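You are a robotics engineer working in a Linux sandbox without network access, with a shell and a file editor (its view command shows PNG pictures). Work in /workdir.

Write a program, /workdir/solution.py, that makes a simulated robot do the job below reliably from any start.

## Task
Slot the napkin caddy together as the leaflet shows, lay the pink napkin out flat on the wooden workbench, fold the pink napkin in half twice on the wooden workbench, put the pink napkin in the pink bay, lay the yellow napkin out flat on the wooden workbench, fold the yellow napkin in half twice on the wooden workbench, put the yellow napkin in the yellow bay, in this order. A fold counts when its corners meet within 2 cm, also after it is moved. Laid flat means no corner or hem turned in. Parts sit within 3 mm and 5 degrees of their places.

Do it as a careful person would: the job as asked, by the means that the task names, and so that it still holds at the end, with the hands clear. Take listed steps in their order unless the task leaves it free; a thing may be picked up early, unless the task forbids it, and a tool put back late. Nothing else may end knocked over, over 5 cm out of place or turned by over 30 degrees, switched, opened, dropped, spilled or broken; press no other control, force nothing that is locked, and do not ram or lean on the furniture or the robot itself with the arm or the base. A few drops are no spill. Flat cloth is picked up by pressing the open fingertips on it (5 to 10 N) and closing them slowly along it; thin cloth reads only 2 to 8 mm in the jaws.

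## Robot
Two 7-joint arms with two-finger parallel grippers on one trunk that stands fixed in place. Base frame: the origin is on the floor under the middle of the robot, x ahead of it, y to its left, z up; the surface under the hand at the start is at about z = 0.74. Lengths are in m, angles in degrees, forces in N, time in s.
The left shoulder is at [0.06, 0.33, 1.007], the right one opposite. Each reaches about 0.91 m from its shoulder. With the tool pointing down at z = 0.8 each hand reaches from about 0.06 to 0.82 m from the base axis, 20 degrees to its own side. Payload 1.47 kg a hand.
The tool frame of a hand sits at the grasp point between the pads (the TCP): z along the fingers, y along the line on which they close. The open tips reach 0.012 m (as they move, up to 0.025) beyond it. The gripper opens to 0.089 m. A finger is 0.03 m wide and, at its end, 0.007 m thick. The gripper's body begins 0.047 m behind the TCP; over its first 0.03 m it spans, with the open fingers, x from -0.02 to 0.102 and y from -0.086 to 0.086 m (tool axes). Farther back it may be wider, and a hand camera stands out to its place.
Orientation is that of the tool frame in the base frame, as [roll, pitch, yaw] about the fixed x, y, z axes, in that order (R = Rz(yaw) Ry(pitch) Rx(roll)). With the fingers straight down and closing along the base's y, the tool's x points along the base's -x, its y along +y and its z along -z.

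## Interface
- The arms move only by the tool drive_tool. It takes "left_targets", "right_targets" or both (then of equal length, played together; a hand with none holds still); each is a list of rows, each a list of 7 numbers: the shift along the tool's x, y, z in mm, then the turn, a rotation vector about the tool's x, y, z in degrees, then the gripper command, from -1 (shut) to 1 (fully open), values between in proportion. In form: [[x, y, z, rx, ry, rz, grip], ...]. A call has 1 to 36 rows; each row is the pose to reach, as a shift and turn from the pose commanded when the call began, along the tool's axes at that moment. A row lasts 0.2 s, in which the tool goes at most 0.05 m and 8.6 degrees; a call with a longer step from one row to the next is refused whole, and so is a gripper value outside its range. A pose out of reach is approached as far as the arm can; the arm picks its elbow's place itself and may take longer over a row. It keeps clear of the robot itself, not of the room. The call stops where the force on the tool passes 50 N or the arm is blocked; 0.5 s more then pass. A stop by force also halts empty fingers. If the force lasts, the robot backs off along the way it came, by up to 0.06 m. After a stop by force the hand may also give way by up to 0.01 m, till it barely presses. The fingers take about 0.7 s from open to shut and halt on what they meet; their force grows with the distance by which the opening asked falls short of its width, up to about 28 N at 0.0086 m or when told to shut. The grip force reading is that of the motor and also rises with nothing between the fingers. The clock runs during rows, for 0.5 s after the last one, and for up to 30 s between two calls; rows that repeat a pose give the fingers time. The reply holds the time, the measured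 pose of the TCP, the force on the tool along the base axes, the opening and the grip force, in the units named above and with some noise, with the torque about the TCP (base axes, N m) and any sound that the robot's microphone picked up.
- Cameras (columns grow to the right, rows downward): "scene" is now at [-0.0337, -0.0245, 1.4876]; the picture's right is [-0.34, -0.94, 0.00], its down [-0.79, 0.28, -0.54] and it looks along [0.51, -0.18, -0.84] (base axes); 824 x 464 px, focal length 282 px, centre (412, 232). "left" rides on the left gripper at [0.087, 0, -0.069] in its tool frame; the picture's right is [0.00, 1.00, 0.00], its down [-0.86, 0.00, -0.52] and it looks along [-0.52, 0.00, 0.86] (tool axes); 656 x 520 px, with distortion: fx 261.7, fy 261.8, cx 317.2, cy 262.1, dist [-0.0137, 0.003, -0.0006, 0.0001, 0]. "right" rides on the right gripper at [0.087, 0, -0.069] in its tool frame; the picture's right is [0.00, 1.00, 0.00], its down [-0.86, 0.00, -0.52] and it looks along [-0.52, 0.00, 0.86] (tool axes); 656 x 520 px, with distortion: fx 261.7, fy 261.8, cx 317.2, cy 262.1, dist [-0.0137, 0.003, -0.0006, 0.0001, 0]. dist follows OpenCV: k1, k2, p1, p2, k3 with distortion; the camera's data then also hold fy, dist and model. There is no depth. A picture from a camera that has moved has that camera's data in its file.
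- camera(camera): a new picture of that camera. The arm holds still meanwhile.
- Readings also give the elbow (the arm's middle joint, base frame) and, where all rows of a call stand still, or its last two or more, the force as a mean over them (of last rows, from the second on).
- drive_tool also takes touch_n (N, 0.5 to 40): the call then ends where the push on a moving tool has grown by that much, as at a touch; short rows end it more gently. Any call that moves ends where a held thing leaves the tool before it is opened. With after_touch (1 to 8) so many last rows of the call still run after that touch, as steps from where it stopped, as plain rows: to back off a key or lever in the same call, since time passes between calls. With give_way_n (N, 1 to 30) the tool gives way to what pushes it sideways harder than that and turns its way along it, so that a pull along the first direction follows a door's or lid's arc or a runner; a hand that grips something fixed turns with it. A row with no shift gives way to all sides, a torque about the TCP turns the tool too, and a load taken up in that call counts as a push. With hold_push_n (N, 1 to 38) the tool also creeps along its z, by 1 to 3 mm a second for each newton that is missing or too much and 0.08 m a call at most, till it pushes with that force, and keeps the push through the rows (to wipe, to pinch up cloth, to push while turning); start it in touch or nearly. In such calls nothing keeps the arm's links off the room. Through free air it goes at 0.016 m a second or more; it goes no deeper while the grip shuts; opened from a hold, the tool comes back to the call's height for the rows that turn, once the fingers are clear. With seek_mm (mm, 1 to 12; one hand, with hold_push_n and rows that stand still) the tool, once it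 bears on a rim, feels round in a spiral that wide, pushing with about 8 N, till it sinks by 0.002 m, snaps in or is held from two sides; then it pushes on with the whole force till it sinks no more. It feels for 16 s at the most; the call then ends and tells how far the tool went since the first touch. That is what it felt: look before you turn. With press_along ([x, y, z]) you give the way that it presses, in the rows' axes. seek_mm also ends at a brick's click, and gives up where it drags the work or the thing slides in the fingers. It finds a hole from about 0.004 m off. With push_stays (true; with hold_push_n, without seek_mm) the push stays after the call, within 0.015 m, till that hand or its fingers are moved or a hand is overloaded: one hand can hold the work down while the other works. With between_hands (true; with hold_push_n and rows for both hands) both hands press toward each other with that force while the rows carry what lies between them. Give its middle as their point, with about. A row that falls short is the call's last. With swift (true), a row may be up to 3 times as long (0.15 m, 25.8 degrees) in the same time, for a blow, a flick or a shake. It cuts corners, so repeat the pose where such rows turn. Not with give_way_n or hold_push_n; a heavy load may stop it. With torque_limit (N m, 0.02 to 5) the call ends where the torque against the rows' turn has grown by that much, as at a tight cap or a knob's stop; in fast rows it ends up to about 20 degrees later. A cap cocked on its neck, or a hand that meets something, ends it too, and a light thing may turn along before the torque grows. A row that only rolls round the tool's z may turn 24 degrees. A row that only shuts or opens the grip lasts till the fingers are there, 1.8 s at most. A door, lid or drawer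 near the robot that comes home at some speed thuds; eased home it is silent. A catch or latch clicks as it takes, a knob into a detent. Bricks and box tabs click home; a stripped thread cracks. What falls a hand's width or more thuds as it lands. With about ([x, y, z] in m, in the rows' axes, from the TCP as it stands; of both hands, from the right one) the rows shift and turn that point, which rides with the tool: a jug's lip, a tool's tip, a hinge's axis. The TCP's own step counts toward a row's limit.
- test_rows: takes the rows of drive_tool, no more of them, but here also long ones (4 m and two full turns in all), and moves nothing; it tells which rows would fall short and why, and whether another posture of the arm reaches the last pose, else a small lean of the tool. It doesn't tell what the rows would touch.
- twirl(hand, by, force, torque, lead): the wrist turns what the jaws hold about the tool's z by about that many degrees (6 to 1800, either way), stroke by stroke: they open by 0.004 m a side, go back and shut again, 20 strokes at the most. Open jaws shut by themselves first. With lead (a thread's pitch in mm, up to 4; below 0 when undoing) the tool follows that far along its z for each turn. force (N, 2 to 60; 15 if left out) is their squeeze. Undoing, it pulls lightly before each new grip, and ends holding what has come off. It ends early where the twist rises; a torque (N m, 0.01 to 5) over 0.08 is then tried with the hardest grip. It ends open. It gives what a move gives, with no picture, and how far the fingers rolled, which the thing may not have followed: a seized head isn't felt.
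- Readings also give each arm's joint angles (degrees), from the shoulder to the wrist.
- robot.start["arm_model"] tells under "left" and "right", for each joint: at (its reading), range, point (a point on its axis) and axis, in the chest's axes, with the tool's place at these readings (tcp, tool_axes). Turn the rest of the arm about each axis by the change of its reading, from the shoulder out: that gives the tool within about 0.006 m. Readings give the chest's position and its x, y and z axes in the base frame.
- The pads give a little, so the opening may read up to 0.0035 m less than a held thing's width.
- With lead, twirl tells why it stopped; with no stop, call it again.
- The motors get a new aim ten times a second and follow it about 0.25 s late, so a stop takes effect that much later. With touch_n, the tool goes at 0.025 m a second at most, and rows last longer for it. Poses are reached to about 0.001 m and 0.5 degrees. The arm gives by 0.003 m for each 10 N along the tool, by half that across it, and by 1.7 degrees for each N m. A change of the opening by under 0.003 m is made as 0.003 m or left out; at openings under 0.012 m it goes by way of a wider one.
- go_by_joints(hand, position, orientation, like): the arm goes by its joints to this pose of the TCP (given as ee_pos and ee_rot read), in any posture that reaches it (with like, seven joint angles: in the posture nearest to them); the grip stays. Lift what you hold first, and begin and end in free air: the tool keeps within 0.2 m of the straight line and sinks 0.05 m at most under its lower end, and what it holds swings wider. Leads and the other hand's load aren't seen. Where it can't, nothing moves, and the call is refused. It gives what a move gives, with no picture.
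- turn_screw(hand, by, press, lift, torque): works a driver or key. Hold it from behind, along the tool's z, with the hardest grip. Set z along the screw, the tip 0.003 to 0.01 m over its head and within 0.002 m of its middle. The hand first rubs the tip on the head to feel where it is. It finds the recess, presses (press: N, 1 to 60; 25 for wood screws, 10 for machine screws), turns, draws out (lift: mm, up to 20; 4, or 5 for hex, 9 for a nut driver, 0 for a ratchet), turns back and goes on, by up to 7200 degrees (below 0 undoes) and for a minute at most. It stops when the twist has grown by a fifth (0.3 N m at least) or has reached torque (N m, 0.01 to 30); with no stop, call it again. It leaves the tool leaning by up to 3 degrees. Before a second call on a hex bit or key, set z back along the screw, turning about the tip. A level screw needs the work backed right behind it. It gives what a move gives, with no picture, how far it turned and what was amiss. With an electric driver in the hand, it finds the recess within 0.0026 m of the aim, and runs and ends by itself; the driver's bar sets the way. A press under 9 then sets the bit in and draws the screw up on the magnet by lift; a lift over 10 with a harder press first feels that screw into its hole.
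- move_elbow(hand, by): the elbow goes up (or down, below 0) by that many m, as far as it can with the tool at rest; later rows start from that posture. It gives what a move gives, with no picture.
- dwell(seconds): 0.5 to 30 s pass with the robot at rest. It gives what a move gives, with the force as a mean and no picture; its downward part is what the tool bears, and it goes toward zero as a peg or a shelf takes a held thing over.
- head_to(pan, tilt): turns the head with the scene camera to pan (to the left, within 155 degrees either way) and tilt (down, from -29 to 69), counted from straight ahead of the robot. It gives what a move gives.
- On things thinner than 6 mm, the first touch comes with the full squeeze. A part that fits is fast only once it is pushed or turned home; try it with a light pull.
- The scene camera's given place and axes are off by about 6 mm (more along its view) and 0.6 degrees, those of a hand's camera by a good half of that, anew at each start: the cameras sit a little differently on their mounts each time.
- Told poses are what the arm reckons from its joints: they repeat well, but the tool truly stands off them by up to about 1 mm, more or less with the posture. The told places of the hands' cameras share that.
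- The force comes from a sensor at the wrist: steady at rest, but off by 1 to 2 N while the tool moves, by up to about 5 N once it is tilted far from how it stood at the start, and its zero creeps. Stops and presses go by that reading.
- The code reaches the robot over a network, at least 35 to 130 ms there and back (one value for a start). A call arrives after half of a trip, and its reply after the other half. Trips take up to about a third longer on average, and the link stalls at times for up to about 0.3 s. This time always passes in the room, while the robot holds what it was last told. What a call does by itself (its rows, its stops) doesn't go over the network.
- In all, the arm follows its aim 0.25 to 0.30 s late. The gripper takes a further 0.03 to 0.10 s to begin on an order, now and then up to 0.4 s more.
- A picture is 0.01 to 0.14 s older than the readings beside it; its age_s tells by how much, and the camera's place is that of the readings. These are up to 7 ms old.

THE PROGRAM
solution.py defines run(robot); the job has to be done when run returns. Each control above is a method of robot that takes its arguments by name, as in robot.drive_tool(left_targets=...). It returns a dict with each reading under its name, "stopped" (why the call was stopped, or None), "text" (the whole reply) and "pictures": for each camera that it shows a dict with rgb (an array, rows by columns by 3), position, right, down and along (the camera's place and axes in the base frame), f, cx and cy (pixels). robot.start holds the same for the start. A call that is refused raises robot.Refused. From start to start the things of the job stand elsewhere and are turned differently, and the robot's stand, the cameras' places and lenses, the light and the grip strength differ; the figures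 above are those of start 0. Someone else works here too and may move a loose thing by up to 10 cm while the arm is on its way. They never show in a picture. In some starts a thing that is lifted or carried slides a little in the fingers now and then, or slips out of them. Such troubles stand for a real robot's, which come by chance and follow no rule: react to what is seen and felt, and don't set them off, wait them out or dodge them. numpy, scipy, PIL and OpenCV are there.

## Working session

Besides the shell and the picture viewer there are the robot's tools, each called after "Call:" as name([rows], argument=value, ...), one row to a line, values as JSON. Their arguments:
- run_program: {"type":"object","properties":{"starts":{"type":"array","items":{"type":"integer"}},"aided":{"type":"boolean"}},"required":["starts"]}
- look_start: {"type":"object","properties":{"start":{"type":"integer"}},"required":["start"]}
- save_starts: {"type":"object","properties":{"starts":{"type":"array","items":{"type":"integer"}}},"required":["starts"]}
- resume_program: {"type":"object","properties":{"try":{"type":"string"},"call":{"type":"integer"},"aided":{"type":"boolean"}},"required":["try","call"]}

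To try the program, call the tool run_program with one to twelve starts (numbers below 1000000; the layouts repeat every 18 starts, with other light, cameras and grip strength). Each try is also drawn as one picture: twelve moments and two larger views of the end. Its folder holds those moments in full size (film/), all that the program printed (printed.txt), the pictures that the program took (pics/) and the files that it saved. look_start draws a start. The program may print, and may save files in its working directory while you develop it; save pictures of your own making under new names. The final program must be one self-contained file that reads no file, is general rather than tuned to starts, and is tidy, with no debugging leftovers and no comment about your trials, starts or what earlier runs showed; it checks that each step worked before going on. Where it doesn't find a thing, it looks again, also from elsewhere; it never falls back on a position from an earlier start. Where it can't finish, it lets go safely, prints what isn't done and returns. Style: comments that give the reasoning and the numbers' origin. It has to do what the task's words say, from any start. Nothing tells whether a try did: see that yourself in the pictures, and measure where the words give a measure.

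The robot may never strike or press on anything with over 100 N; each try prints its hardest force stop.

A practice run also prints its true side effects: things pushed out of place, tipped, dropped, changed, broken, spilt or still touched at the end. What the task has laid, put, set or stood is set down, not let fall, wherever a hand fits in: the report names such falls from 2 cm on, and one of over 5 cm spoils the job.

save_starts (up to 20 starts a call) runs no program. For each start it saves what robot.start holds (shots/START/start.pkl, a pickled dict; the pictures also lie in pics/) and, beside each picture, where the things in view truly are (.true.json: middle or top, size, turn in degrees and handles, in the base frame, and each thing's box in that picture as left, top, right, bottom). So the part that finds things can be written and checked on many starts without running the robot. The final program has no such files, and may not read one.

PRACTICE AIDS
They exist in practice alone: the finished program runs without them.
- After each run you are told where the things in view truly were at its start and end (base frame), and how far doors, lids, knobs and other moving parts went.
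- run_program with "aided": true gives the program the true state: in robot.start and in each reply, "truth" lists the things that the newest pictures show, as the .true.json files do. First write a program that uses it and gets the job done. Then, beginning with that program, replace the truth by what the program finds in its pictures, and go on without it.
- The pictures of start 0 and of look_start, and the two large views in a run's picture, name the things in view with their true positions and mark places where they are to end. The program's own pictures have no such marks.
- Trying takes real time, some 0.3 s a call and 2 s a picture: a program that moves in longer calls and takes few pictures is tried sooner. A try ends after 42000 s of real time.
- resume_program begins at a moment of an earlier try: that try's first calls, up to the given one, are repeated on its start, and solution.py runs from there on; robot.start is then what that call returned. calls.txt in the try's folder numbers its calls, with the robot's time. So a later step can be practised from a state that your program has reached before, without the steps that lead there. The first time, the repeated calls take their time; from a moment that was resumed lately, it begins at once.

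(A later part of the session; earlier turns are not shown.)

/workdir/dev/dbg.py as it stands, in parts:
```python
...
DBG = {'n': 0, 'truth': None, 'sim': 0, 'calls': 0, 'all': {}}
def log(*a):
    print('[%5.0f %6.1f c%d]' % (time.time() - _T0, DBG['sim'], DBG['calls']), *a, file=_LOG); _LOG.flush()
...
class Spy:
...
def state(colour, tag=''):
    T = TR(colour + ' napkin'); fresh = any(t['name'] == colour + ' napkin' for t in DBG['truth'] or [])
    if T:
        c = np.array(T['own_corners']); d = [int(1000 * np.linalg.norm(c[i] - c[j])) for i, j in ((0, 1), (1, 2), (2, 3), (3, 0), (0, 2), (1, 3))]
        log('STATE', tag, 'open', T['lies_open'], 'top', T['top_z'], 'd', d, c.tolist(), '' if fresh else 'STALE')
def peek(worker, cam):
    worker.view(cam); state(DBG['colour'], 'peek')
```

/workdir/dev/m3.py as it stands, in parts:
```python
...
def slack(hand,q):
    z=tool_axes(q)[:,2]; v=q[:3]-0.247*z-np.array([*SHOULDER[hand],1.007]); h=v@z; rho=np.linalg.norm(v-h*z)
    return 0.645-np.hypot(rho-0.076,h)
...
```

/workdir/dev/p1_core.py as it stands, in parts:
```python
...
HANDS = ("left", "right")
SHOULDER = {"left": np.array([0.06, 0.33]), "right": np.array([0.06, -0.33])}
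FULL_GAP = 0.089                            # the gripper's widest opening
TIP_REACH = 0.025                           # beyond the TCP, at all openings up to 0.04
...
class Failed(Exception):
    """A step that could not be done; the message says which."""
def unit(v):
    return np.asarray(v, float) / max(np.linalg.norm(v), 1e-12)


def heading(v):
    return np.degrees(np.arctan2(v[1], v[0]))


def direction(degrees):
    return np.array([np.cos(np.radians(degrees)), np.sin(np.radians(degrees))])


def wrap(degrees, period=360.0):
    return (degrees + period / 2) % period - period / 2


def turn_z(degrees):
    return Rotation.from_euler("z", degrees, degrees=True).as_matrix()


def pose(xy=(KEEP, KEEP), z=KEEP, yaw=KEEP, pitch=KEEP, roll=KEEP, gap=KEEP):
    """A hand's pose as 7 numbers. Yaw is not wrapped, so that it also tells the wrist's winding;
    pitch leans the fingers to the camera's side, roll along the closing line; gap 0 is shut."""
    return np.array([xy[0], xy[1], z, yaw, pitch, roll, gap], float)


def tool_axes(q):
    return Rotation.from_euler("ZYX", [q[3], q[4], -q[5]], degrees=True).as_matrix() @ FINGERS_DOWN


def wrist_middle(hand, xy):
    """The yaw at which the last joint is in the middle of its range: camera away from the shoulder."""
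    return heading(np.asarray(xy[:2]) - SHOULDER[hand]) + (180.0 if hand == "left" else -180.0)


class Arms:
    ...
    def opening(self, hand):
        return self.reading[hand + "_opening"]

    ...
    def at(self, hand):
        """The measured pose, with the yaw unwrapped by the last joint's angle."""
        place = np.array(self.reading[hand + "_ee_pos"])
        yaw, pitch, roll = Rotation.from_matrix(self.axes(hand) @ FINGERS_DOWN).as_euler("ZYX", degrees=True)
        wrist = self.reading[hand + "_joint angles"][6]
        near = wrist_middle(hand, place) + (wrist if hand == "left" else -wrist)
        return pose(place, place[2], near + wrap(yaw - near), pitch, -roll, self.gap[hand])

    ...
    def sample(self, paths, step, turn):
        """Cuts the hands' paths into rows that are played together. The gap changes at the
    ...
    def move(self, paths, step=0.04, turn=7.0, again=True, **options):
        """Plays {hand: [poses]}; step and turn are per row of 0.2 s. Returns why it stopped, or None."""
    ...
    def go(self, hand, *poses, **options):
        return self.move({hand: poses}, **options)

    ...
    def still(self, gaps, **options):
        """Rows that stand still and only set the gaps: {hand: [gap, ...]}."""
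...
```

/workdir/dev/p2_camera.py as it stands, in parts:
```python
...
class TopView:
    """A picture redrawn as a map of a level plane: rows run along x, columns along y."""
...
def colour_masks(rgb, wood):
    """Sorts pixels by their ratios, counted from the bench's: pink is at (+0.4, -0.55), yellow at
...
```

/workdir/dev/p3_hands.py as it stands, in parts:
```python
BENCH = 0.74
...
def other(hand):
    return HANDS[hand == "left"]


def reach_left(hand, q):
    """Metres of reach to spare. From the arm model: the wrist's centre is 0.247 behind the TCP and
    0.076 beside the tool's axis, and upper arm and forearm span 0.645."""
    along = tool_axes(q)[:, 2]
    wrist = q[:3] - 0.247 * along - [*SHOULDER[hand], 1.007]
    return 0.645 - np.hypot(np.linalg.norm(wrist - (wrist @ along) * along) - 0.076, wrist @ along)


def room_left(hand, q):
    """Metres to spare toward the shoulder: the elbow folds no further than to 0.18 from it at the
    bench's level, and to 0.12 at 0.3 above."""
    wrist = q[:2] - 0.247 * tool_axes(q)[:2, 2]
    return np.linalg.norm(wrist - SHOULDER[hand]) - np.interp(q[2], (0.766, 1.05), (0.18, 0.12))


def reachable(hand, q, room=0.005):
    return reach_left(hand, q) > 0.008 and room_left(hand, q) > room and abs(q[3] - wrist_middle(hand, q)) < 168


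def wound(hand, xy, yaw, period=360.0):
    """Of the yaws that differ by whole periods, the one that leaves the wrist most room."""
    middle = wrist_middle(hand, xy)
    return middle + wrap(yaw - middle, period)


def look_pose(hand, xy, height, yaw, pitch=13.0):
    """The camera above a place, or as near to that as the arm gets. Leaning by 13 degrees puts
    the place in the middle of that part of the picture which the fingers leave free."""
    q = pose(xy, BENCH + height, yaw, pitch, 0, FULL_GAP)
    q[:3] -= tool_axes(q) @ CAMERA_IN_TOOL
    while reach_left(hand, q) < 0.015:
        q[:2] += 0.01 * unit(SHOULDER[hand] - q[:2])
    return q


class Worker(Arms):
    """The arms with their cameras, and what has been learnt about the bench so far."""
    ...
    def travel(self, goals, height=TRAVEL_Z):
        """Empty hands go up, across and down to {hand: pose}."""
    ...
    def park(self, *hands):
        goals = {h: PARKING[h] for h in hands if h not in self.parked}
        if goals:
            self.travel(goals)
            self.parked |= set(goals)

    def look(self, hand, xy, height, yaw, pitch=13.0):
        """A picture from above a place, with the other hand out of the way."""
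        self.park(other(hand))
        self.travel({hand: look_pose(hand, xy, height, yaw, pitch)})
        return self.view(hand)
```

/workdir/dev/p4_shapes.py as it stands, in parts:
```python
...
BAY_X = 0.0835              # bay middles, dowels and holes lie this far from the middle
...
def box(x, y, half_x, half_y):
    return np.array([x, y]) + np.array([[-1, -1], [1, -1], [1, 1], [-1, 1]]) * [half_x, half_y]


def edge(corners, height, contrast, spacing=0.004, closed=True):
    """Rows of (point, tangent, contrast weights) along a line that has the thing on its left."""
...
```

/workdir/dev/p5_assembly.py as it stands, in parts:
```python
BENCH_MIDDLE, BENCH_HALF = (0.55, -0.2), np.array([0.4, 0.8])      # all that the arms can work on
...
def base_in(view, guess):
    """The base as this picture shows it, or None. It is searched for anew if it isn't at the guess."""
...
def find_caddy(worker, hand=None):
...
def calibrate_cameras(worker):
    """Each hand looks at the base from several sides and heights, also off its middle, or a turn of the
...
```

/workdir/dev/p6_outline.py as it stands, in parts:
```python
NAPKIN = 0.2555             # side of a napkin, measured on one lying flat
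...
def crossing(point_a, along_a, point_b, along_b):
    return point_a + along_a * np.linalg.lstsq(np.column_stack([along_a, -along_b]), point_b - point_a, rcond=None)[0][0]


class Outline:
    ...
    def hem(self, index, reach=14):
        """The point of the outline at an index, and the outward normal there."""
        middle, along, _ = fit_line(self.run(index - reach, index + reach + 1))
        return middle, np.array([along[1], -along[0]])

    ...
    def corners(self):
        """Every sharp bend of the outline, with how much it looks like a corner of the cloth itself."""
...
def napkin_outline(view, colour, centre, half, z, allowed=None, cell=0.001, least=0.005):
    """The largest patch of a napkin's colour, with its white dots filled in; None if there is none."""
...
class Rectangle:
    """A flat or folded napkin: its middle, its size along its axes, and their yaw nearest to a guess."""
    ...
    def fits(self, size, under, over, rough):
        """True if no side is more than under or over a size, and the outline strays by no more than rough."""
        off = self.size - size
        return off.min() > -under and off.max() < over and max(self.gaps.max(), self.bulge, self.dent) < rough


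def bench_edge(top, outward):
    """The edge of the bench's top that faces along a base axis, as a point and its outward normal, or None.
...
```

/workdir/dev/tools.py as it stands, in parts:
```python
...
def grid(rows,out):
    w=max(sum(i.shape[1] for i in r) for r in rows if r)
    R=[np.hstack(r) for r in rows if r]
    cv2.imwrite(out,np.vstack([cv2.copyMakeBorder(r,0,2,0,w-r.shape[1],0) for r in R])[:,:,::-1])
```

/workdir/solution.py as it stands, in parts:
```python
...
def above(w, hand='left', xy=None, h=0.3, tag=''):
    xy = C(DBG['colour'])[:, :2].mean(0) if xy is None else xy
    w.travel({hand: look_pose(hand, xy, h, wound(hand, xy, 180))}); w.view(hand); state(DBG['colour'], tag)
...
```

```bash
cd /workdir/dev; cat > p7_flatten.py <<'E'


CLOTH_Z = BENCH + 0.002
PRESSED_Z = BENCH + TIP_REACH + 0.001       # the TCP while the fingertips stand on the cloth
PINCH_GAP = 0.03            # narrower jaws slip off the hem instead of buckling it
LIP = 0.0127                # a pinch leaves the hem creased this far in
HOLDS = 0.0007              # empty jaws read under 0.3 mm, one layer of cloth 1.7 mm


class Spoilt(Failed):
    """A step went wrong in a way that laying the napkin out anew can mend."""


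def tip_reach(gap):
    """How far the fingertips stand out beyond the TCP, measured by touching the bench."""
    return np.interp(gap, (0, 0.02, 0.04, 0.06, FULL_GAP), (0.0247, 0.0257, 0.0242, 0.0214, 0.0122))


def tip_pose(xy, z, yaw, pitch=0.0, roll=0.0, gap=0.0):
    """The pose that brings the point between the fingertips, not the TCP, to a place."""
    q = pose(xy, z, yaw, pitch, roll, gap)
    q[:3] -= TIP_REACH * tool_axes(q)[:, 2]
    return q


def lean_toward(way, yaw, degrees):
    """The roll that points the fingers a little along a level way that runs with the closing line."""
    return degrees * np.sign(direction(yaw - 90) @ way)


def off_caddy(worker, places):
    local = np.abs((places - worker.caddy.xy) @ worker.caddy.axes[:2, :2])
    return (local[..., 0] > 0.19) | (local[..., 1] > 0.1)


def workable(worker, hand, q):
    """In reach, and low down the gripper's body, which spans 0.102 to the camera's side, is off the caddy."""
    body = q[:2] + box(-0.04, 0, 0.075, 0.06) @ turn_z(q[3])[:2, :2].T
    return reachable(hand, q) and (q[2] > 0.87 or off_caddy(worker, body).all())


class Space:
    """A stretch of bare bench: the x of the bench's near edge and of the stretch's far end,
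    the y of its middle and of the bench's left edge."""

    def __init__(self, near, end, y, left):
        self.near, self.end, self.y, self.left = near, end, y, left
        # A hem that is let go ends 0.035 beyond the jaws, and the iron needs 0.015 more.
        self.release = min(near + NAPKIN - 0.015, end - 0.05)
        self.middle = np.array([self.release + 0.035 - NAPKIN / 2, y])

    def on_bench(self, place, margin):
        return place[0] > self.near + margin and place[1] < self.left - margin


def abreast(middle, z, width, yaws, turn=0.0):
    """Both hands side by side, the left one on the left; turned as a pair by an angle."""
    return {h: pose(middle + side * width / 2 * direction(90 + turn), z, yaws[h] + turn, 0, 0, 0) for h, side in zip(HANDS, (1, -1))}


CAMERAS_OUTWARD = {"left": 270.0, "right": -270.0}


def survey(worker):
    """Finds the bench's edges and the deepest stretch in front of the trays that both hands can work on."""
    for shift in (0, 0.1, -0.1):
        find_caddy(worker)
        xy = np.array([0.4, worker.caddy.xy[1] + 0.36])
        top = TopView(worker.look("left", xy + [0, shift], 0.5, 180), xy + [0, shift], np.array([0.3, 0.48]), BENCH, 0.002)
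        near, left = bench_edge(top, np.array([-1, 0])), bench_edge(top, np.array([0, 1]))
        log('EDGES', near, left)
        if near is None or left is None:
            continue
        near, left = near[0][0], left[0][1]
        xs, ys = top.grid[..., 0], top.grid[..., 1]
        floors = ndimage.binary_opening(colour_masks(top.rgb, top.wood)["grey"] & top.seen, iterations=3)
        floors &= (xs > near + 0.02) & (ys < left - 0.02)
        blocked = ndimage.binary_dilation(floors, iterations=6) | ~off_caddy(worker, top.grid)    # with the 12 mm rims
        options = []
        for y in np.arange(xy[1] - 0.1, left - NAPKIN / 2 - 0.02, 0.01):
            space = Space(near, xs[blocked & (np.abs(ys - y) < NAPKIN / 2 + 0.015)].min(initial=near + 0.3), y, left)
            stages = [abreast(np.array([x, y]), z, 0.22, CAMERAS_OUTWARD)
                      for x, z in ((near - 0.03, 0.93), (near + 0.02, PRESSED_Z), (near + NAPKIN, PRESSED_Z))]
            if space.end > near + NAPKIN and all(workable(worker, h, stage[h]) for stage in stages for h in HANDS):
                options.append((space.end - 0.05 * abs(y - xy[1]), len(options), space))
        if options:
            log('SPACE', vars(max(options)[2]))
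            return max(options)[2]
    raise Failed("no room was found on the bench to spread a napkin")


def napkin_in(worker, view, colour, space, centre, half, cell=0.001):
    def allowed(places):        # the bays have the napkins' colours, and so has the leaflet, which stands 0.56 back
        return off_caddy(worker, places) & (places[..., 0] < space.near + 0.55)
    return napkin_outline(view, colour, centre, half, CLOTH_Z, allowed, cell)


def napkin_places(worker, colour, space):
    """Where a napkin may be: where it was left, else as the head sees it, else as the hands see it from high up."""
    if colour in worker.last_seen:
        yield worker.last_seen[colour]
    worker.park(*HANDS)
    lookouts = (("left", (0.4, space.left - 0.2)), ("left", (0.65, space.left - 0.2)), ("right", (0.45, -0.25)))
    for view in itertools.chain([worker.view("scene")], (worker.look(h, xy, 0.5, wound(h, xy, 180)) for h, xy in lookouts)):
        outline = napkin_in(worker, view, colour, space, BENCH_MIDDLE, BENCH_HALF + [0.05, 0.1], 0.003)
        if outline is not None:
            yield outline.middle


def see_napkin(worker, colour, space, height=0.4):
    """A napkin's whole outline, from straight above."""
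    for xy in napkin_places(worker, colour, space):
        for extra in (0, 0.04, 0.1):
            hand = "left" if xy[1] > -0.25 else "right"
            outline = napkin_in(worker, worker.look(hand, xy, height + extra, wound(hand, xy, 180)), colour, space, xy, 0.3)
            if outline is None:
                break
            xy = worker.last_seen[colour] = outline.middle
            if outline.whole:
                state(colour, 'seen area %.3f' % (outline.area / NAPKIN ** 2))
                return outline
    raise Failed("the " + colour + " napkin was not found on the bench")


def slide(worker, hand, start, to, by=0.0):
    """Presses on the cloth and takes it along, also turning: it slips on the bench long before it does under the tips."""
    worker.park(other(hand))
    worker.travel({hand: pose(start, 0.81, *start[3:])})
    worker.go(hand, pose(z=BENCH + 0.005 + tip_reach(start[6])), step=0.02)
    worker.go(hand, pose(), pose(), pose(), pose(to, yaw=start[3] + by), hold_push_n=4, step=0.03, turn=6)
    worker.go(hand, pose(z=0.86))


def drag(worker, outline, way, by):
    """Slides a crumpled napkin by a shift, with the shut fingertips on its farthest part along a way."""
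    inner = outline.top.grid[ndimage.binary_erosion(outline.mask, iterations=14)]
    for place in inner[np.argsort(-inner @ way)][::200]:
        for hand in sorted(HANDS, key=lambda h: np.linalg.norm(SHOULDER[h] - place)):
            start = pose(place, PRESSED_Z, wound(hand, place, 180, 180), 0, 0, 0)
            if workable(worker, hand, start) and workable(worker, hand, pose(place + by, *start[2:])):
                log('DRAG', hand, place, by)
                slide(worker, hand, start, place + by)
                return outline.middle + by
    raise Failed("no hand reaches a napkin")


def clear_space(worker, colour, space):
    """Slides the napkin whose turn is still to come farther back, if it lies where the other will be spread."""
    for _ in range(4):
        outline = see_napkin(worker, colour, space)
        front = outline.points[:, 0].min()
        if front > space.release + 0.04:
            return
        worker.last_seen[colour] = drag(worker, outline, np.array([-1, 0]), np.array([space.release + 0.075 - front, 0]))


def pinch(worker, spots, gap=PINCH_GAP):
    """Each hand takes a loop of cloth at its {hand: (place on the edge, outward normal, yaw)}. The outer
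    finger starts beside the cloth and sweeps in while the inner one stays, so that nothing is dragged.
    The hand leans so that the outer tip is the lower one; level, it may skim over the hem."""
    worker.park(*(h for h in HANDS if h not in spots))
    empty = sorted(spots, key=lambda h: h in worker.parked)
    for wider, lean in ((0, 3), (0.002, 7), (0.015, 5)):
        wide = gap + wider
        starts = {}
        for h in empty:
            place, out, yaw = spots[h]
            starts[h] = tip_pose(place - (gap - 0.002 - wide / 2 + wider / 3) * out, 0.775, yaw, 0, lean_toward(-out, yaw, lean), wide)
        worker.travel(starts)
        worker.move({h: [pose(z=PRESSED_Z + 0.002)] for h in empty}, step=0.02)
        gaps = [wide, wide, *np.linspace(wide, 0.013, 3)[1:], 0, 0]
        worker.move({h: [pose(starts[h][:2] - (wide - g) / 2 * spots[h][1], gap=g) for g in gaps] for h in empty}, hold_push_n=6)
        worker.move({h: [pose(z=0.785, roll=0), pose()] for h in empty})
        log('PINCH', lean, [worker.opening(h) for h in spots])
        empty = [h for h in empty if worker.opening(h) < HOLDS]
        if not empty:
            return True
    return False


def holding(worker, hands):
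    return all(worker.opening(h) > HOLDS for h in hands)


def let_go(worker, hands):
    worker.still({h: [0.045] for h in hands})
    worker.move({h: [pose(z=max(worker.aim[h][2], 0.88))] for h in hands})


def corner_score(corner, leg=None):
    """1 for a right angle whose legs run as hems do, at 45 degrees to the dots; less for other bends."""
    sharp = np.clip((135 - corner["angle"]) / 35, 0, 1)
    hems = np.exp(-(np.array(corner["skew"]) / 16) ** 2)
    return sharp * (0.2 + 0.4 * (hems.mean() if leg is None else hems[leg]) + 0.4 * hems.prod() * (corner["angle"] > 65))


def lay_by_corner(worker, outline, space, chance):
    """Hangs the napkin by its likeliest corner, so that it falls open, and draws it out along the bench."""
    options = []
    for corner, hand, flip in itertools.product(outline.corners(), HANDS, (90, -90)):
        yaw = wound(hand, corner["tip"], heading(corner["out"]) + flip)
        turn = wrap(-90 - heading(corner["out"]))
        end = pose(space.middle + [0.01, -0.13], 0.785, yaw + turn, 0, 0, 0)
        begin = pose(end[:2] + [0, 0.4], 1.12, yaw + turn, 0, 0, 0)     # the diagonal is 0.36 long
        poses = pose(corner["tip"], PRESSED_Z, yaw, 0, 0, 0), begin, end
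        if space.on_bench(corner["tip"], 0.008) and all(workable(worker, hand, q) for q in poses):
            score = corner_score(corner) + 4 * np.linalg.norm(corner["tip"] - outline.middle) - abs(turn) / 500
            options.append((score + chance.normal(0, 0.1), len(options), hand, corner, yaw, begin, end))
    if not options:
        way = space.middle - outline.middle
        return drag(worker, outline, way, way + 0.03 * chance.normal(size=2).clip(-1, 1))
    _, _, hand, corner, yaw, begin, end = max(options)
    log('ONE', hand, corner['tip'], corner['angle'], corner['skew'], yaw, end[3] - yaw)
    if pinch(worker, {hand: (corner["tip"], corner["out"], yaw)}, 0.036):
        def on_way(share, z):
            return pose(begin[:2] + share * (end[:2] - begin[:2]), z)
        worker.go(hand, pose(outline.middle, 0.97), pose(z=1.12), begin, step=0.045)
        worker.go(hand, on_way(0.3, 1.06), on_way(0.55, 0.96), on_way(0.8, 0.85), end, step=0.04)
    let_go(worker, [hand])
    return space.middle


def spot_beside(outline, corner, way):
    """The first place along the edge from a corner where the inner finger would stand on the cloth."""
    for along in range(16, 70, 3):
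        place, normal = outline.hem(corner["index"] + way * along, 11)
        finger = place - (PINCH_GAP + 0.001) * normal + np.linspace(-0.012, 0.012, 7)[:, None] * [-normal[1], normal[0]]
        if outline.top.sample(outline.mask, finger).mean() > 0.7:
            break
    return place, normal


def hands_apart(poses):
    """True if neither the grippers with their cameras nor a gripper and the other arm come too close."""
    share = np.linspace(0, 1, 12)[:, None]
    body = {h: q[:2] - 0.087 * share * direction(q[3]) for h, q in poses.items()}
    arm = {h: SHOULDER[h] + share * (q[:2] - SHOULDER[h]) for h, q in poses.items()}
    return all(cKDTree(body[h]).query(body[other(h)])[0].min() > 0.1 and cKDTree(arm[h]).query(poses[other(h)][:2])[0] > 0.125
               for h in HANDS)


class Pair:
    """A way for both hands to take two places of the outline and to bring them abreast."""

    def __init__(self, ends, flips):
        self.turn, self.width = wrap(heading(ends[0][0] - ends[1][0]) - 90), np.linalg.norm(ends[0][0] - ends[1][0])
        self.spots = {h: (*end, wound(h, end[0], heading(end[1]) + flip)) for h, end, flip in zip(HANDS, ends, flips)}
        self.yaws = {h: spot[2] - self.turn - wrap(spot[2] - self.turn - 90, 180) for h, spot in self.spots.items()}
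        self.turns_over = (ends[0][1] + ends[1][1]) @ direction(self.turn) < 0
        cameras_inward = (wrap(self.yaws["left"]) > 0) + (wrap(self.yaws["right"]) < 0)
        self.cost = abs(self.turn) / 400 + 0.1 * cameras_inward

    def possible(self, worker, space):
        stages = [{h: pose(place, PRESSED_Z, yaw, 0, 0, 0) for h, (place, _, yaw) in self.spots.items()},
                  abreast(np.array([space.near - 0.03, space.y]), 0.93, self.width, self.yaws),
                  abreast(np.array([space.release, space.y]), 0.79, self.width, self.yaws)]
        return abs(self.turn) < 125 and all(hands_apart(s) and all(workable(worker, h, s[h]) for h in HANDS) for s in stages)


def best_pair(worker, outline, space, chance):
    """Two bends of the outline that are most like the ends of one hem: their score (2.6 at best) and the Pair.
    Pinches leave ridges. Only the last lay should turn the napkin over, which makes all of them
    hollows; these later point into the folds instead of holding the corners apart."""
    options = []
    for a, b in itertools.permutations(outline.corners(), 2):
        length = np.linalg.norm(a["tip"] - b["tip"])
        way_round = 0.001 * ((b["index"] - a["index"]) % len(outline.points))
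        ends = spot_beside(outline, a, 1), spot_beside(outline, b, -1)
        if not 0.15 < length < 0.32 or way_round > 1.3 * length or not all(space.on_bench(p + 0.006 * n, 0.003) for p, n in ends):
            continue
        score = corner_score(a, 1) + corner_score(b, 0) + 0.6 * np.exp(-((length - 0.245) / 0.02) ** 2) - (way_round / length - 1)
        for order, flips in itertools.product((ends, ends[::-1]), itertools.product((90, -90), repeat=2)):
            pair = Pair(order, flips)
            if pair.possible(worker, space):
                liking = pair.turns_over * (0.3 if score > 2.1 else -0.1)
                options.append((score + liking - pair.cost + chance.normal(0, 0.05), len(options), score, pair))
    return max(options)[2:] if options else (0, None)


def lay_by_pair(worker, outline, space, pair):
    """Hangs the napkin between both hands in front of the bench and draws it in over the edge, which
    sweeps the lower hem out. Lowered onto the bench instead, that hem would roll under."""
    def follow(stages, **options):
        worker.move({h: [stage[h] for stage in stages] for h in HANDS}, **options)

    log('TWO', 'FLIP' if pair.turns_over else 'STRAIGHT', pair.spots, pair.yaws, pair.turn)
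    if pinch(worker, pair.spots):
        left, right = (worker.aim[h][:2] for h in HANDS)
        width, yaws, turn = np.linalg.norm(left - right) - 0.004, pair.yaws, pair.turn
        over = np.array([space.near + 0.1, space.y])
        follow([abreast(((left + right) / 2 + outline.middle) / 2, 0.88, width, yaws, turn)]
               + [abreast(outline.middle + t * (over - outline.middle), 1.05, width, yaws, turn * (1 - t))
                  for t in np.linspace(0, 1, int(abs(turn) / 15) + 2)], step=0.045)
        # Taut at 2 N, then 5 mm of slack.
        follow([abreast(over, 1.05, max(width, 0.26), yaws)], step=0.004, touch_n=2)
        width = worker.at("left")[1] - worker.at("right")[1] - 0.005
        log('WIDTH', width, [worker.opening(h) for h in HANDS])
        front = space.near - 0.03 if holding(worker, HANDS) else space.near + 0.03
        path = ((front, 1.05), (front, 1.05), (front, 0.93), (space.near + 0.03, 0.86), (space.near + 0.12, 0.80), (space.release, 0.79))
        follow([abreast(np.array([x, space.y]), z, width, yaws) for x, z in path], step=0.03)
    let_go(worker, HANDS)
    return space.middle


def iron(worker, square, way, width):
    """Both hands stroke the far (way 1) or near (-1) hem outward: the inner fingertips hold the cloth,
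    the outer ones push over what stands up. Returns False if they can't reach."""
    out = way * square.ahead
    middle = square.middle + (square.size[0] / 2 - 0.042) * out
    starts = abreast(middle, 0.80, width, CAMERAS_OUTWARD, square.yaw)
    if not all(workable(worker, h, pose(q, PRESSED_Z, *q[3:])) for h, q in starts.items()):
        return False
    worker.travel({h: pose(q, *q[2:6], 0.013) for h, q in abreast(middle, 0.85, max(width, 0.2), CAMERAS_OUTWARD, square.yaw).items()})
    worker.move({h: [pose(q, *q[2:6]), pose(z=PRESSED_Z + 0.012), pose(z=PRESSED_Z + 0.002)] for h, q in starts.items()}, step=0.03)
    gaps = [0.013, 0.013, *np.linspace(0.013, 0.068, 7)[1:]]
    worker.move({h: [pose(q[:2] + (g - 0.013) / 2 * out, gap=g) for g in gaps] for h, q in starts.items()}, hold_push_n=3)
    worker.move({h: [pose(z=0.83), pose(q, 0.9, *q[3:6])] for h, q in abreast(middle, 0, 0.24, CAMERAS_OUTWARD, square.yaw).items()})
    log('IRON', way, width)
    return True


def lay_flat(worker, colour, space, chance):
    """Lays the napkin out again and again, each time by the best corners that show, till it is a full
    square. Returns its Rectangle; the far hem is then left with a low lip that points outward."""
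    by_corner = turned_over = False
    for _ in range(14):
        outline = see_napkin(worker, colour, space)
        square = Rectangle(outline, 0)
        if turned_over:
            for way, width in ((1, NAPKIN - 0.036), (1, 0.115), (-1, NAPKIN - 0.036)):
                if not (square.fits(NAPKIN, 0.03, 0.01, 0.03) and abs(square.yaw) < 15 and iron(worker, square, way, width)):
                    break
                outline = see_napkin(worker, colour, space)
                square = Rectangle(outline, 0)
                # A hem or corner that is turned in takes a whole lip's width, 12 mm, off the outline.
                if square.fits(NAPKIN, 0.008, 0.006, 0.008):
                    return square
        score, pair = best_pair(worker, outline, space, chance)
        log('PAIR', score)
        by_corner = pair is None or score < (0.3 if by_corner else 2.0 if outline.area < 0.42 * NAPKIN ** 2 else 0.9)
        turned_over = not by_corner and pair.turns_over
        worker.last_seen[colour] = lay_by_corner(worker, outline, space, chance) if by_corner else lay_by_pair(worker, outline, space, pair)
    raise Failed("the " + colour + " napkin could not be laid flat")
E
cat > p8_fold.py <<'E'


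HALF = NAPKIN / 2
# The way of a hem that is folded over: angle about the fold, share of the full radius, share of the hand's
# turn. It keeps inside the circle, since a taut flap would drag the lower half along.
ARC = ((10, 1, 0.05), (30, 0.97, 0.15), (55, 0.93, 0.3), (90, 0.85, 0.55), (120, 0.85, 0.8), (145, 0.9, 1), (160, 0.93, 1))
FACE_TILT = 70              # fingers this far from upright take an overhang by its faces
EDGE_GAP = 0.004            # between the lower fingertip and the bench's edge


def fold_path(axis, radius, out, yaw, rolls, short, drop):
    """Takes fingertips from one side of a fold's axis to the other, to end short of and above the mirror place."""
    path = [tip_pose(axis + radius * k * np.cos(np.radians(angle)) * out, CLOTH_Z + radius * k * np.sin(np.radians(angle)),
                     yaw, 0, rolls[0] + share * (rolls[1] - rolls[0])) for angle, k, share in ARC]
    return path + [tip_pose(axis - (radius - short) * out, CLOTH_Z + drop, yaw, 0, rolls[1])]


def first_fold(worker, colour, space, square):
    """Folds the far half toward the robot. The jaws close on the hem's lip from both sides without touching
    the bench, and carrying it over bends the lip back straight. Returns the strip's Rectangle."""
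    radius = HALF - LIP
    axes = abreast(square.middle, 0.80, NAPKIN - 0.04, CAMERAS_OUTWARD, square.yaw)
    worker.travel({h: pose(q[:2] + (radius + 0.004) * square.ahead, *q[2:6], PINCH_GAP) for h, q in axes.items()})
    worker.move({h: [pose(z=BENCH + 0.0035 + tip_reach(PINCH_GAP))] * 2 for h in HANDS}, step=0.02)
    worker.move({h: [pose(q[:2] + (radius + 0.001) * square.ahead, gap=0)] for h, q in axes.items()})
    log('LIP', [worker.opening(h) for h in HANDS])
    if holding(worker, HANDS):
        worker.move({h: fold_path(q[:2] + 0.001 * square.ahead, radius, square.ahead, q[3], (0, 0), 0.002, 0.01) for h, q in axes.items()}, step=0.02)
    let_go(worker, HANDS)
    strip = Rectangle(see_napkin(worker, colour, space, 0.3), square.yaw)
    if not strip.fits([HALF, NAPKIN], 0.012, 0.01, 0.012):
        raise Spoilt("the first fold of the " + colour + " napkin is uneven")
    return strip


def overhang(worker, colour, space, folded, turn, over):
    """Turns a folded napkin and slides it till it stands out over the bench's left edge. Returns the place
    just off that edge which is on the napkin's middle line, the edge's outward normal, and the Rectangle."""
    size = folded.size[::-1] if turn else folded.size
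    point, out = np.array([0, space.left]), np.array([0, 1.0])
    x = max(space.near + 0.11, 0.33)            # the arm folds no closer
    for attempt in range(5):
        by = heading(out) - 90 + turn - folded.yaw
        goal = crossing(point + (over - size[1] / 2) * out, direction(heading(out) - 90), np.array([x, 0]), np.array([0, 1]))
        if attempt and abs(by) < 2 and abs((goal - folded.middle) @ out) < 0.003:
            return folded.middle + (EDGE_GAP - (folded.middle - point) @ out) * out, out, folded
        # The tips stand along a strip; on a square they end up along the edge, well inside it.
        yaw = wound("left", goal, folded.yaw + by / 2 + 90 * (size[1] < 0.2 and not turn), 180) - by / 2
        slide(worker, "left", pose(folded.middle, 0, yaw, 0, 0, FULL_GAP), goal, by)
        worker.last_seen[colour], turn = goal, 0
        outline = see_napkin(worker, colour, space, 0.3)
        folded = Rectangle(outline, heading(out) - 90)
        if not folded.fits(size, 0.01, 0.01, 0.014):
            break
        point, out = bench_edge(outline.top, np.array([0, 1])) or (point, out)
        space.left = point[1]
        log('EDGE', point, out, 'over', (folded.middle - point) @ out + size[1] / 2)
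    raise Spoilt("the folded " + colour + " napkin could not be slid to the bench's edge")


def face_grip(worker, place, out):
    """The left hand takes all layers of an overhang: the lower finger comes in 30 mm low, rises till it
    bears the cloth, and stays there while the upper one shuts. Returns the yaw, or None if it holds nothing."""
    yaw = wound("left", place, heading(out) + 90)
    across = np.array([*(-np.cos(np.radians(FACE_TILT)) * out), np.sin(np.radians(FACE_TILT))])

    def lower_tip(back, below, gap):
        middle = np.array([*(place + back * out), BENCH + 0.001 - below]) + gap / 2 * across
        return tip_pose(middle, middle[2], yaw, 0, -FACE_TILT, gap)

    outside = lower_tip(0.05, 0.03, 0.06)
    worker.park("right")
    worker.travel({"left": pose(outside, 0.9, *outside[3:])})
    worker.go("left", outside, lower_tip(0.02, 0.03, 0.06), step=0.03)
    if not worker.go("left", lower_tip(0, 0.03, 0.06), lower_tip(0, 0, 0.06), step=0.005, touch_n=8):
        worker.go("left", *(lower_tip(0, 0, gap) for gap in (0.045, 0.03, 0.014, 0, 0)))
        log('FACE', worker.opening('left'))
        if holding(worker, ["left"]):
            return yaw
        worker.go("left", *(lower_tip(0, 0, gap) for gap in (0.014, 0.03)))
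    worker.shift("left", [*(0.05 * out), 0], step=0.02)
    worker.go("left", pose(z=0.9))
    return None


def take_overhang(worker, colour, space, folded, turn, over, aside):
    """Slides a folded napkin over the edge and grips it there, so far beside its middle toward the robot.
    Returns the gripped place, the edge's outward normal, the hand's yaw and the napkin's Rectangle."""
    for attempt in range(3):
        place, out, folded = overhang(worker, colour, space, folded, turn, over + 0.002 * attempt)
        place = place + 0.002 * attempt * out - aside * folded.ahead
        yaw = face_grip(worker, place, out)
        if yaw is not None:
            return place, out, yaw, folded
        folded, turn = Rectangle(see_napkin(worker, colour, space, 0.3), folded.yaw), 0
    raise Spoilt("the " + colour + " napkin could not be gripped at the bench's edge")


def second_fold(worker, colour, space, strip):
    """Folds the strip's left half onto its right half. A pinch from above would miss the lower layer,
    so the end is taken by its faces at the bench's edge. Returns the square's Rectangle."""
    place, out, yaw, strip = take_overhang(worker, colour, space, strip, 0, 0.022, 0)
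    end_roll = 40
    *arc, end = fold_path(strip.middle, (place - strip.middle) @ out, out, yaw, (-FACE_TILT, end_roll), 0.003, 0.014)
    worker.go("left", *arc, step=0.02, turn=6)
    worker.go("left", end, step=0.01)
    # The lower finger keeps its height while the jaws open, then slips out from under the hem.
    rise = np.sin(np.radians(end_roll)) / 2
    worker.go("left", *(pose(end[:2] - back * out, end[2] + gap * rise + up, gap=gap)
                        for gap, back, up in ((0.014, 0, 0), (0.03, 0, 0), (0.03, 0.02, 0.005), (0.03, 0.04, 0.085))), step=0.01)
    worker.last_seen[colour] = strip.middle - HALF / 2 * out
    square = Rectangle(see_napkin(worker, colour, space, 0.3), strip.yaw)
    if not square.fits(HALF, 0.012, 0.011, 0.012):
        raise Spoilt("the second fold of the " + colour + " napkin is uneven")
    return square


def hand_over(worker, depth):
    """Passes the napkin from the left hand to the right one, which alone reaches the bays. It hangs as a
    diamond with its corners on top; each hand comes in square to one of the two upper sides."""
    corner = np.array([0.42, max(0.05, worker.caddy.xy[1] + 0.25), 1.0])
    down_left, down_right = unit([0, 1, -1]), unit([0, -1, -1])

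    def hold(hand, left, right, gap):
        tips = corner + left * down_left + right * down_right
        return tip_pose(tips, tips[2], CAMERAS_OUTWARD[hand], -45, 0, gap)

    worker.go("left", hold("left", 0.02, depth, 0), step=0.03)
    for reach in (0.018, 0.028):
        if not holding(worker, ["left"]):
            return False
        worker.travel({"right": hold("right", -0.05, 0.058, 0.07)})
        worker.go("right", hold("right", reach, 0.058, 0.07), step=0.02)
        peek(worker, 'right')
        worker.still({"right": [0, 0]})
        log('OVER', [worker.opening(h) for h in HANDS])
        if holding(worker, ["right"]):
            worker.still({"left": [0.04]})
            worker.shift("left", -0.06 * down_right)
            worker.go("right", tip_pose(corner[:2] + [0, -0.11], 0.98, CAMERAS_OUTWARD["right"]), step=0.025)
            worker.park("left")
            return holding(worker, ["right"])
        worker.still({"right": [0.07]})
    return False


def bay_paths(caddy, colour):
    """Both ways of drawing a hanging napkin in over one side of a bay, as (wrist's strain, poses). The camera
    stays off the divider, and the fingers point back at the napkin, as they did when they took it."""
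    away = caddy.axes[:2, 0] * (1 if colour == "yellow" else -1)
    middle = caddy.xy + BAY_X * away
    for side, winding in itertools.product((90, -90), (0, -360)):
        yaw = heading(-away) + winding
        ahead = direction(yaw + side)
        path = [tip_pose(middle + along * ahead, z, yaw, 0, lean_toward(-ahead, yaw, tilt)) for along, z, tilt in (
            (-0.16, 0.98, 0), (-0.16, 0.9, 0), (-0.12, 0.86, 0), (-0.07, 0.82, 8), (-0.01, 0.79, 16), (0.038, 0.762, 16))]
        if all(reach_left("right", q) > 0.005 and room_left("right", q) > 0.005 for q in path):
            yield max(150, *(abs(q[3] - wrist_middle("right", q)) for q in path)) + (ahead[1] > 0), path


def put_in_bay(worker, colour, space, square):
    """Takes the folded napkin by all four layers close to its corners, so that they stay together, and lays it in its bay."""
    def best_path():
        return min(bay_paths(worker.caddy, colour), key=lambda option: option[0], default=(0, None))[1]

    over = 0.019
    place, out, yaw, square = take_overhang(worker, colour, space, square, -90, over, HALF / 2 - 0.02)
    worker.go("left", *(tip_pose(place - back * out, z, yaw, 0, roll) for back, z, roll in (
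        (0.01, 0.752, -50), (0.025, 0.752, 0), (0.05, 0.81, 0), (0.08, 0.88, 0))), step=0.022)
    if hand_over(worker, over - EDGE_GAP) and best_path():
        first = best_path()[0]
        worker.go("right", tip_pose((worker.caddy.xy + first[:2]) / 2, 0.99, first[3]), pose(), pose(), step=0.025)
        worker.caddy = base_in(worker.view("right"), worker.caddy) or worker.caddy
        path = best_path()
        log('BAY', worker.caddy.origin, worker.caddy.yaw, path and path[-1])
        if path and holding(worker, ["right"]):
            worker.go("right", *path, step=0.025)
            peek(worker, 'right')
            worker.go("right", pose(gap=0.014), pose(gap=0.028), pose(z=0.88), step=0.02)
            worker.last_seen.pop(colour)
            return
    set_down(worker, space)
    raise Spoilt("the " + colour + " napkin was lost on its way to the bay")


def set_down(worker, space):
    """Whatever cloth a hand still holds is laid on the bare bench."""
    for hand in HANDS:
        if worker.gap[hand] == 0 and holding(worker, [hand]):
            worker.park(other(hand))
            yaw = CAMERAS_OUTWARD[hand]
            worker.go(hand, pose(z=1.0), pose(space.middle - [0.04, 0], 1.0, yaw, 0, 0), pose(space.middle + [0.04, 0], 0.785), step=0.03)
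            let_go(worker, [hand])
E
cat > exp10.py <<'E'
def run(robot):
    robot=Spy(robot); w=Worker(robot); chance=np.random.default_rng(0)
    try:
        calibrate_cameras(w)
        for colour in COLOURS:
            DBG['colour']=colour; space=survey(w)
            if colour=='pink': clear_space(w,'yellow',space)
            for attempt in range(TRIES):
                try:
                    sq=lay_flat(w,colour,space,chance); state(colour,'FLAT')
                    st=first_fold(w,colour,space,sq); state(colour,'FOLD1')
                    sq=second_fold(w,colour,space,st); state(colour,'FOLD2')
                    put_in_bay(w,colour,space,sq); find_caddy(w); state(colour,'INBAY'); break
                except Spoilt as e: log('SPOILT',e); print('SPOILT',e)
    except Failed as e: print('FAILED',e); log('FAILED',e)
COLOURS=['pink']; TRIES=1
E
cat > bf.sh <<'E'
#!/bin/sh
# bf.sh exp.py : dev build of everything
cd /workdir; dev/build.sh p1_core.py p2_camera.py p3_hands.py p4_shapes.py p5_assembly.py p6_outline.py p7_flatten.py p8_fold.py dbg.py "$@"
E
chmod +x bf.sh; python3 - <<'E'
p='/workdir/dev/p3_hands.py'; s=open(p).read()
s=s.replace("""        q[:2] += 0.01 * unit(SHOULDER[hand] - q[:2])
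    return q""","""        q[:2] += 0.01 * unit(SHOULDER[hand] - q[:2])
    while room_left(hand, q) < 0.01:
        q[0] += 0.01
    return q""")
open(p,'w').write(s)
E
./bf.sh exp10.py; python3 -m pyflakes ../solution.py 2>&1 | head
```

```text
python3.13: No module named pyflakes
```

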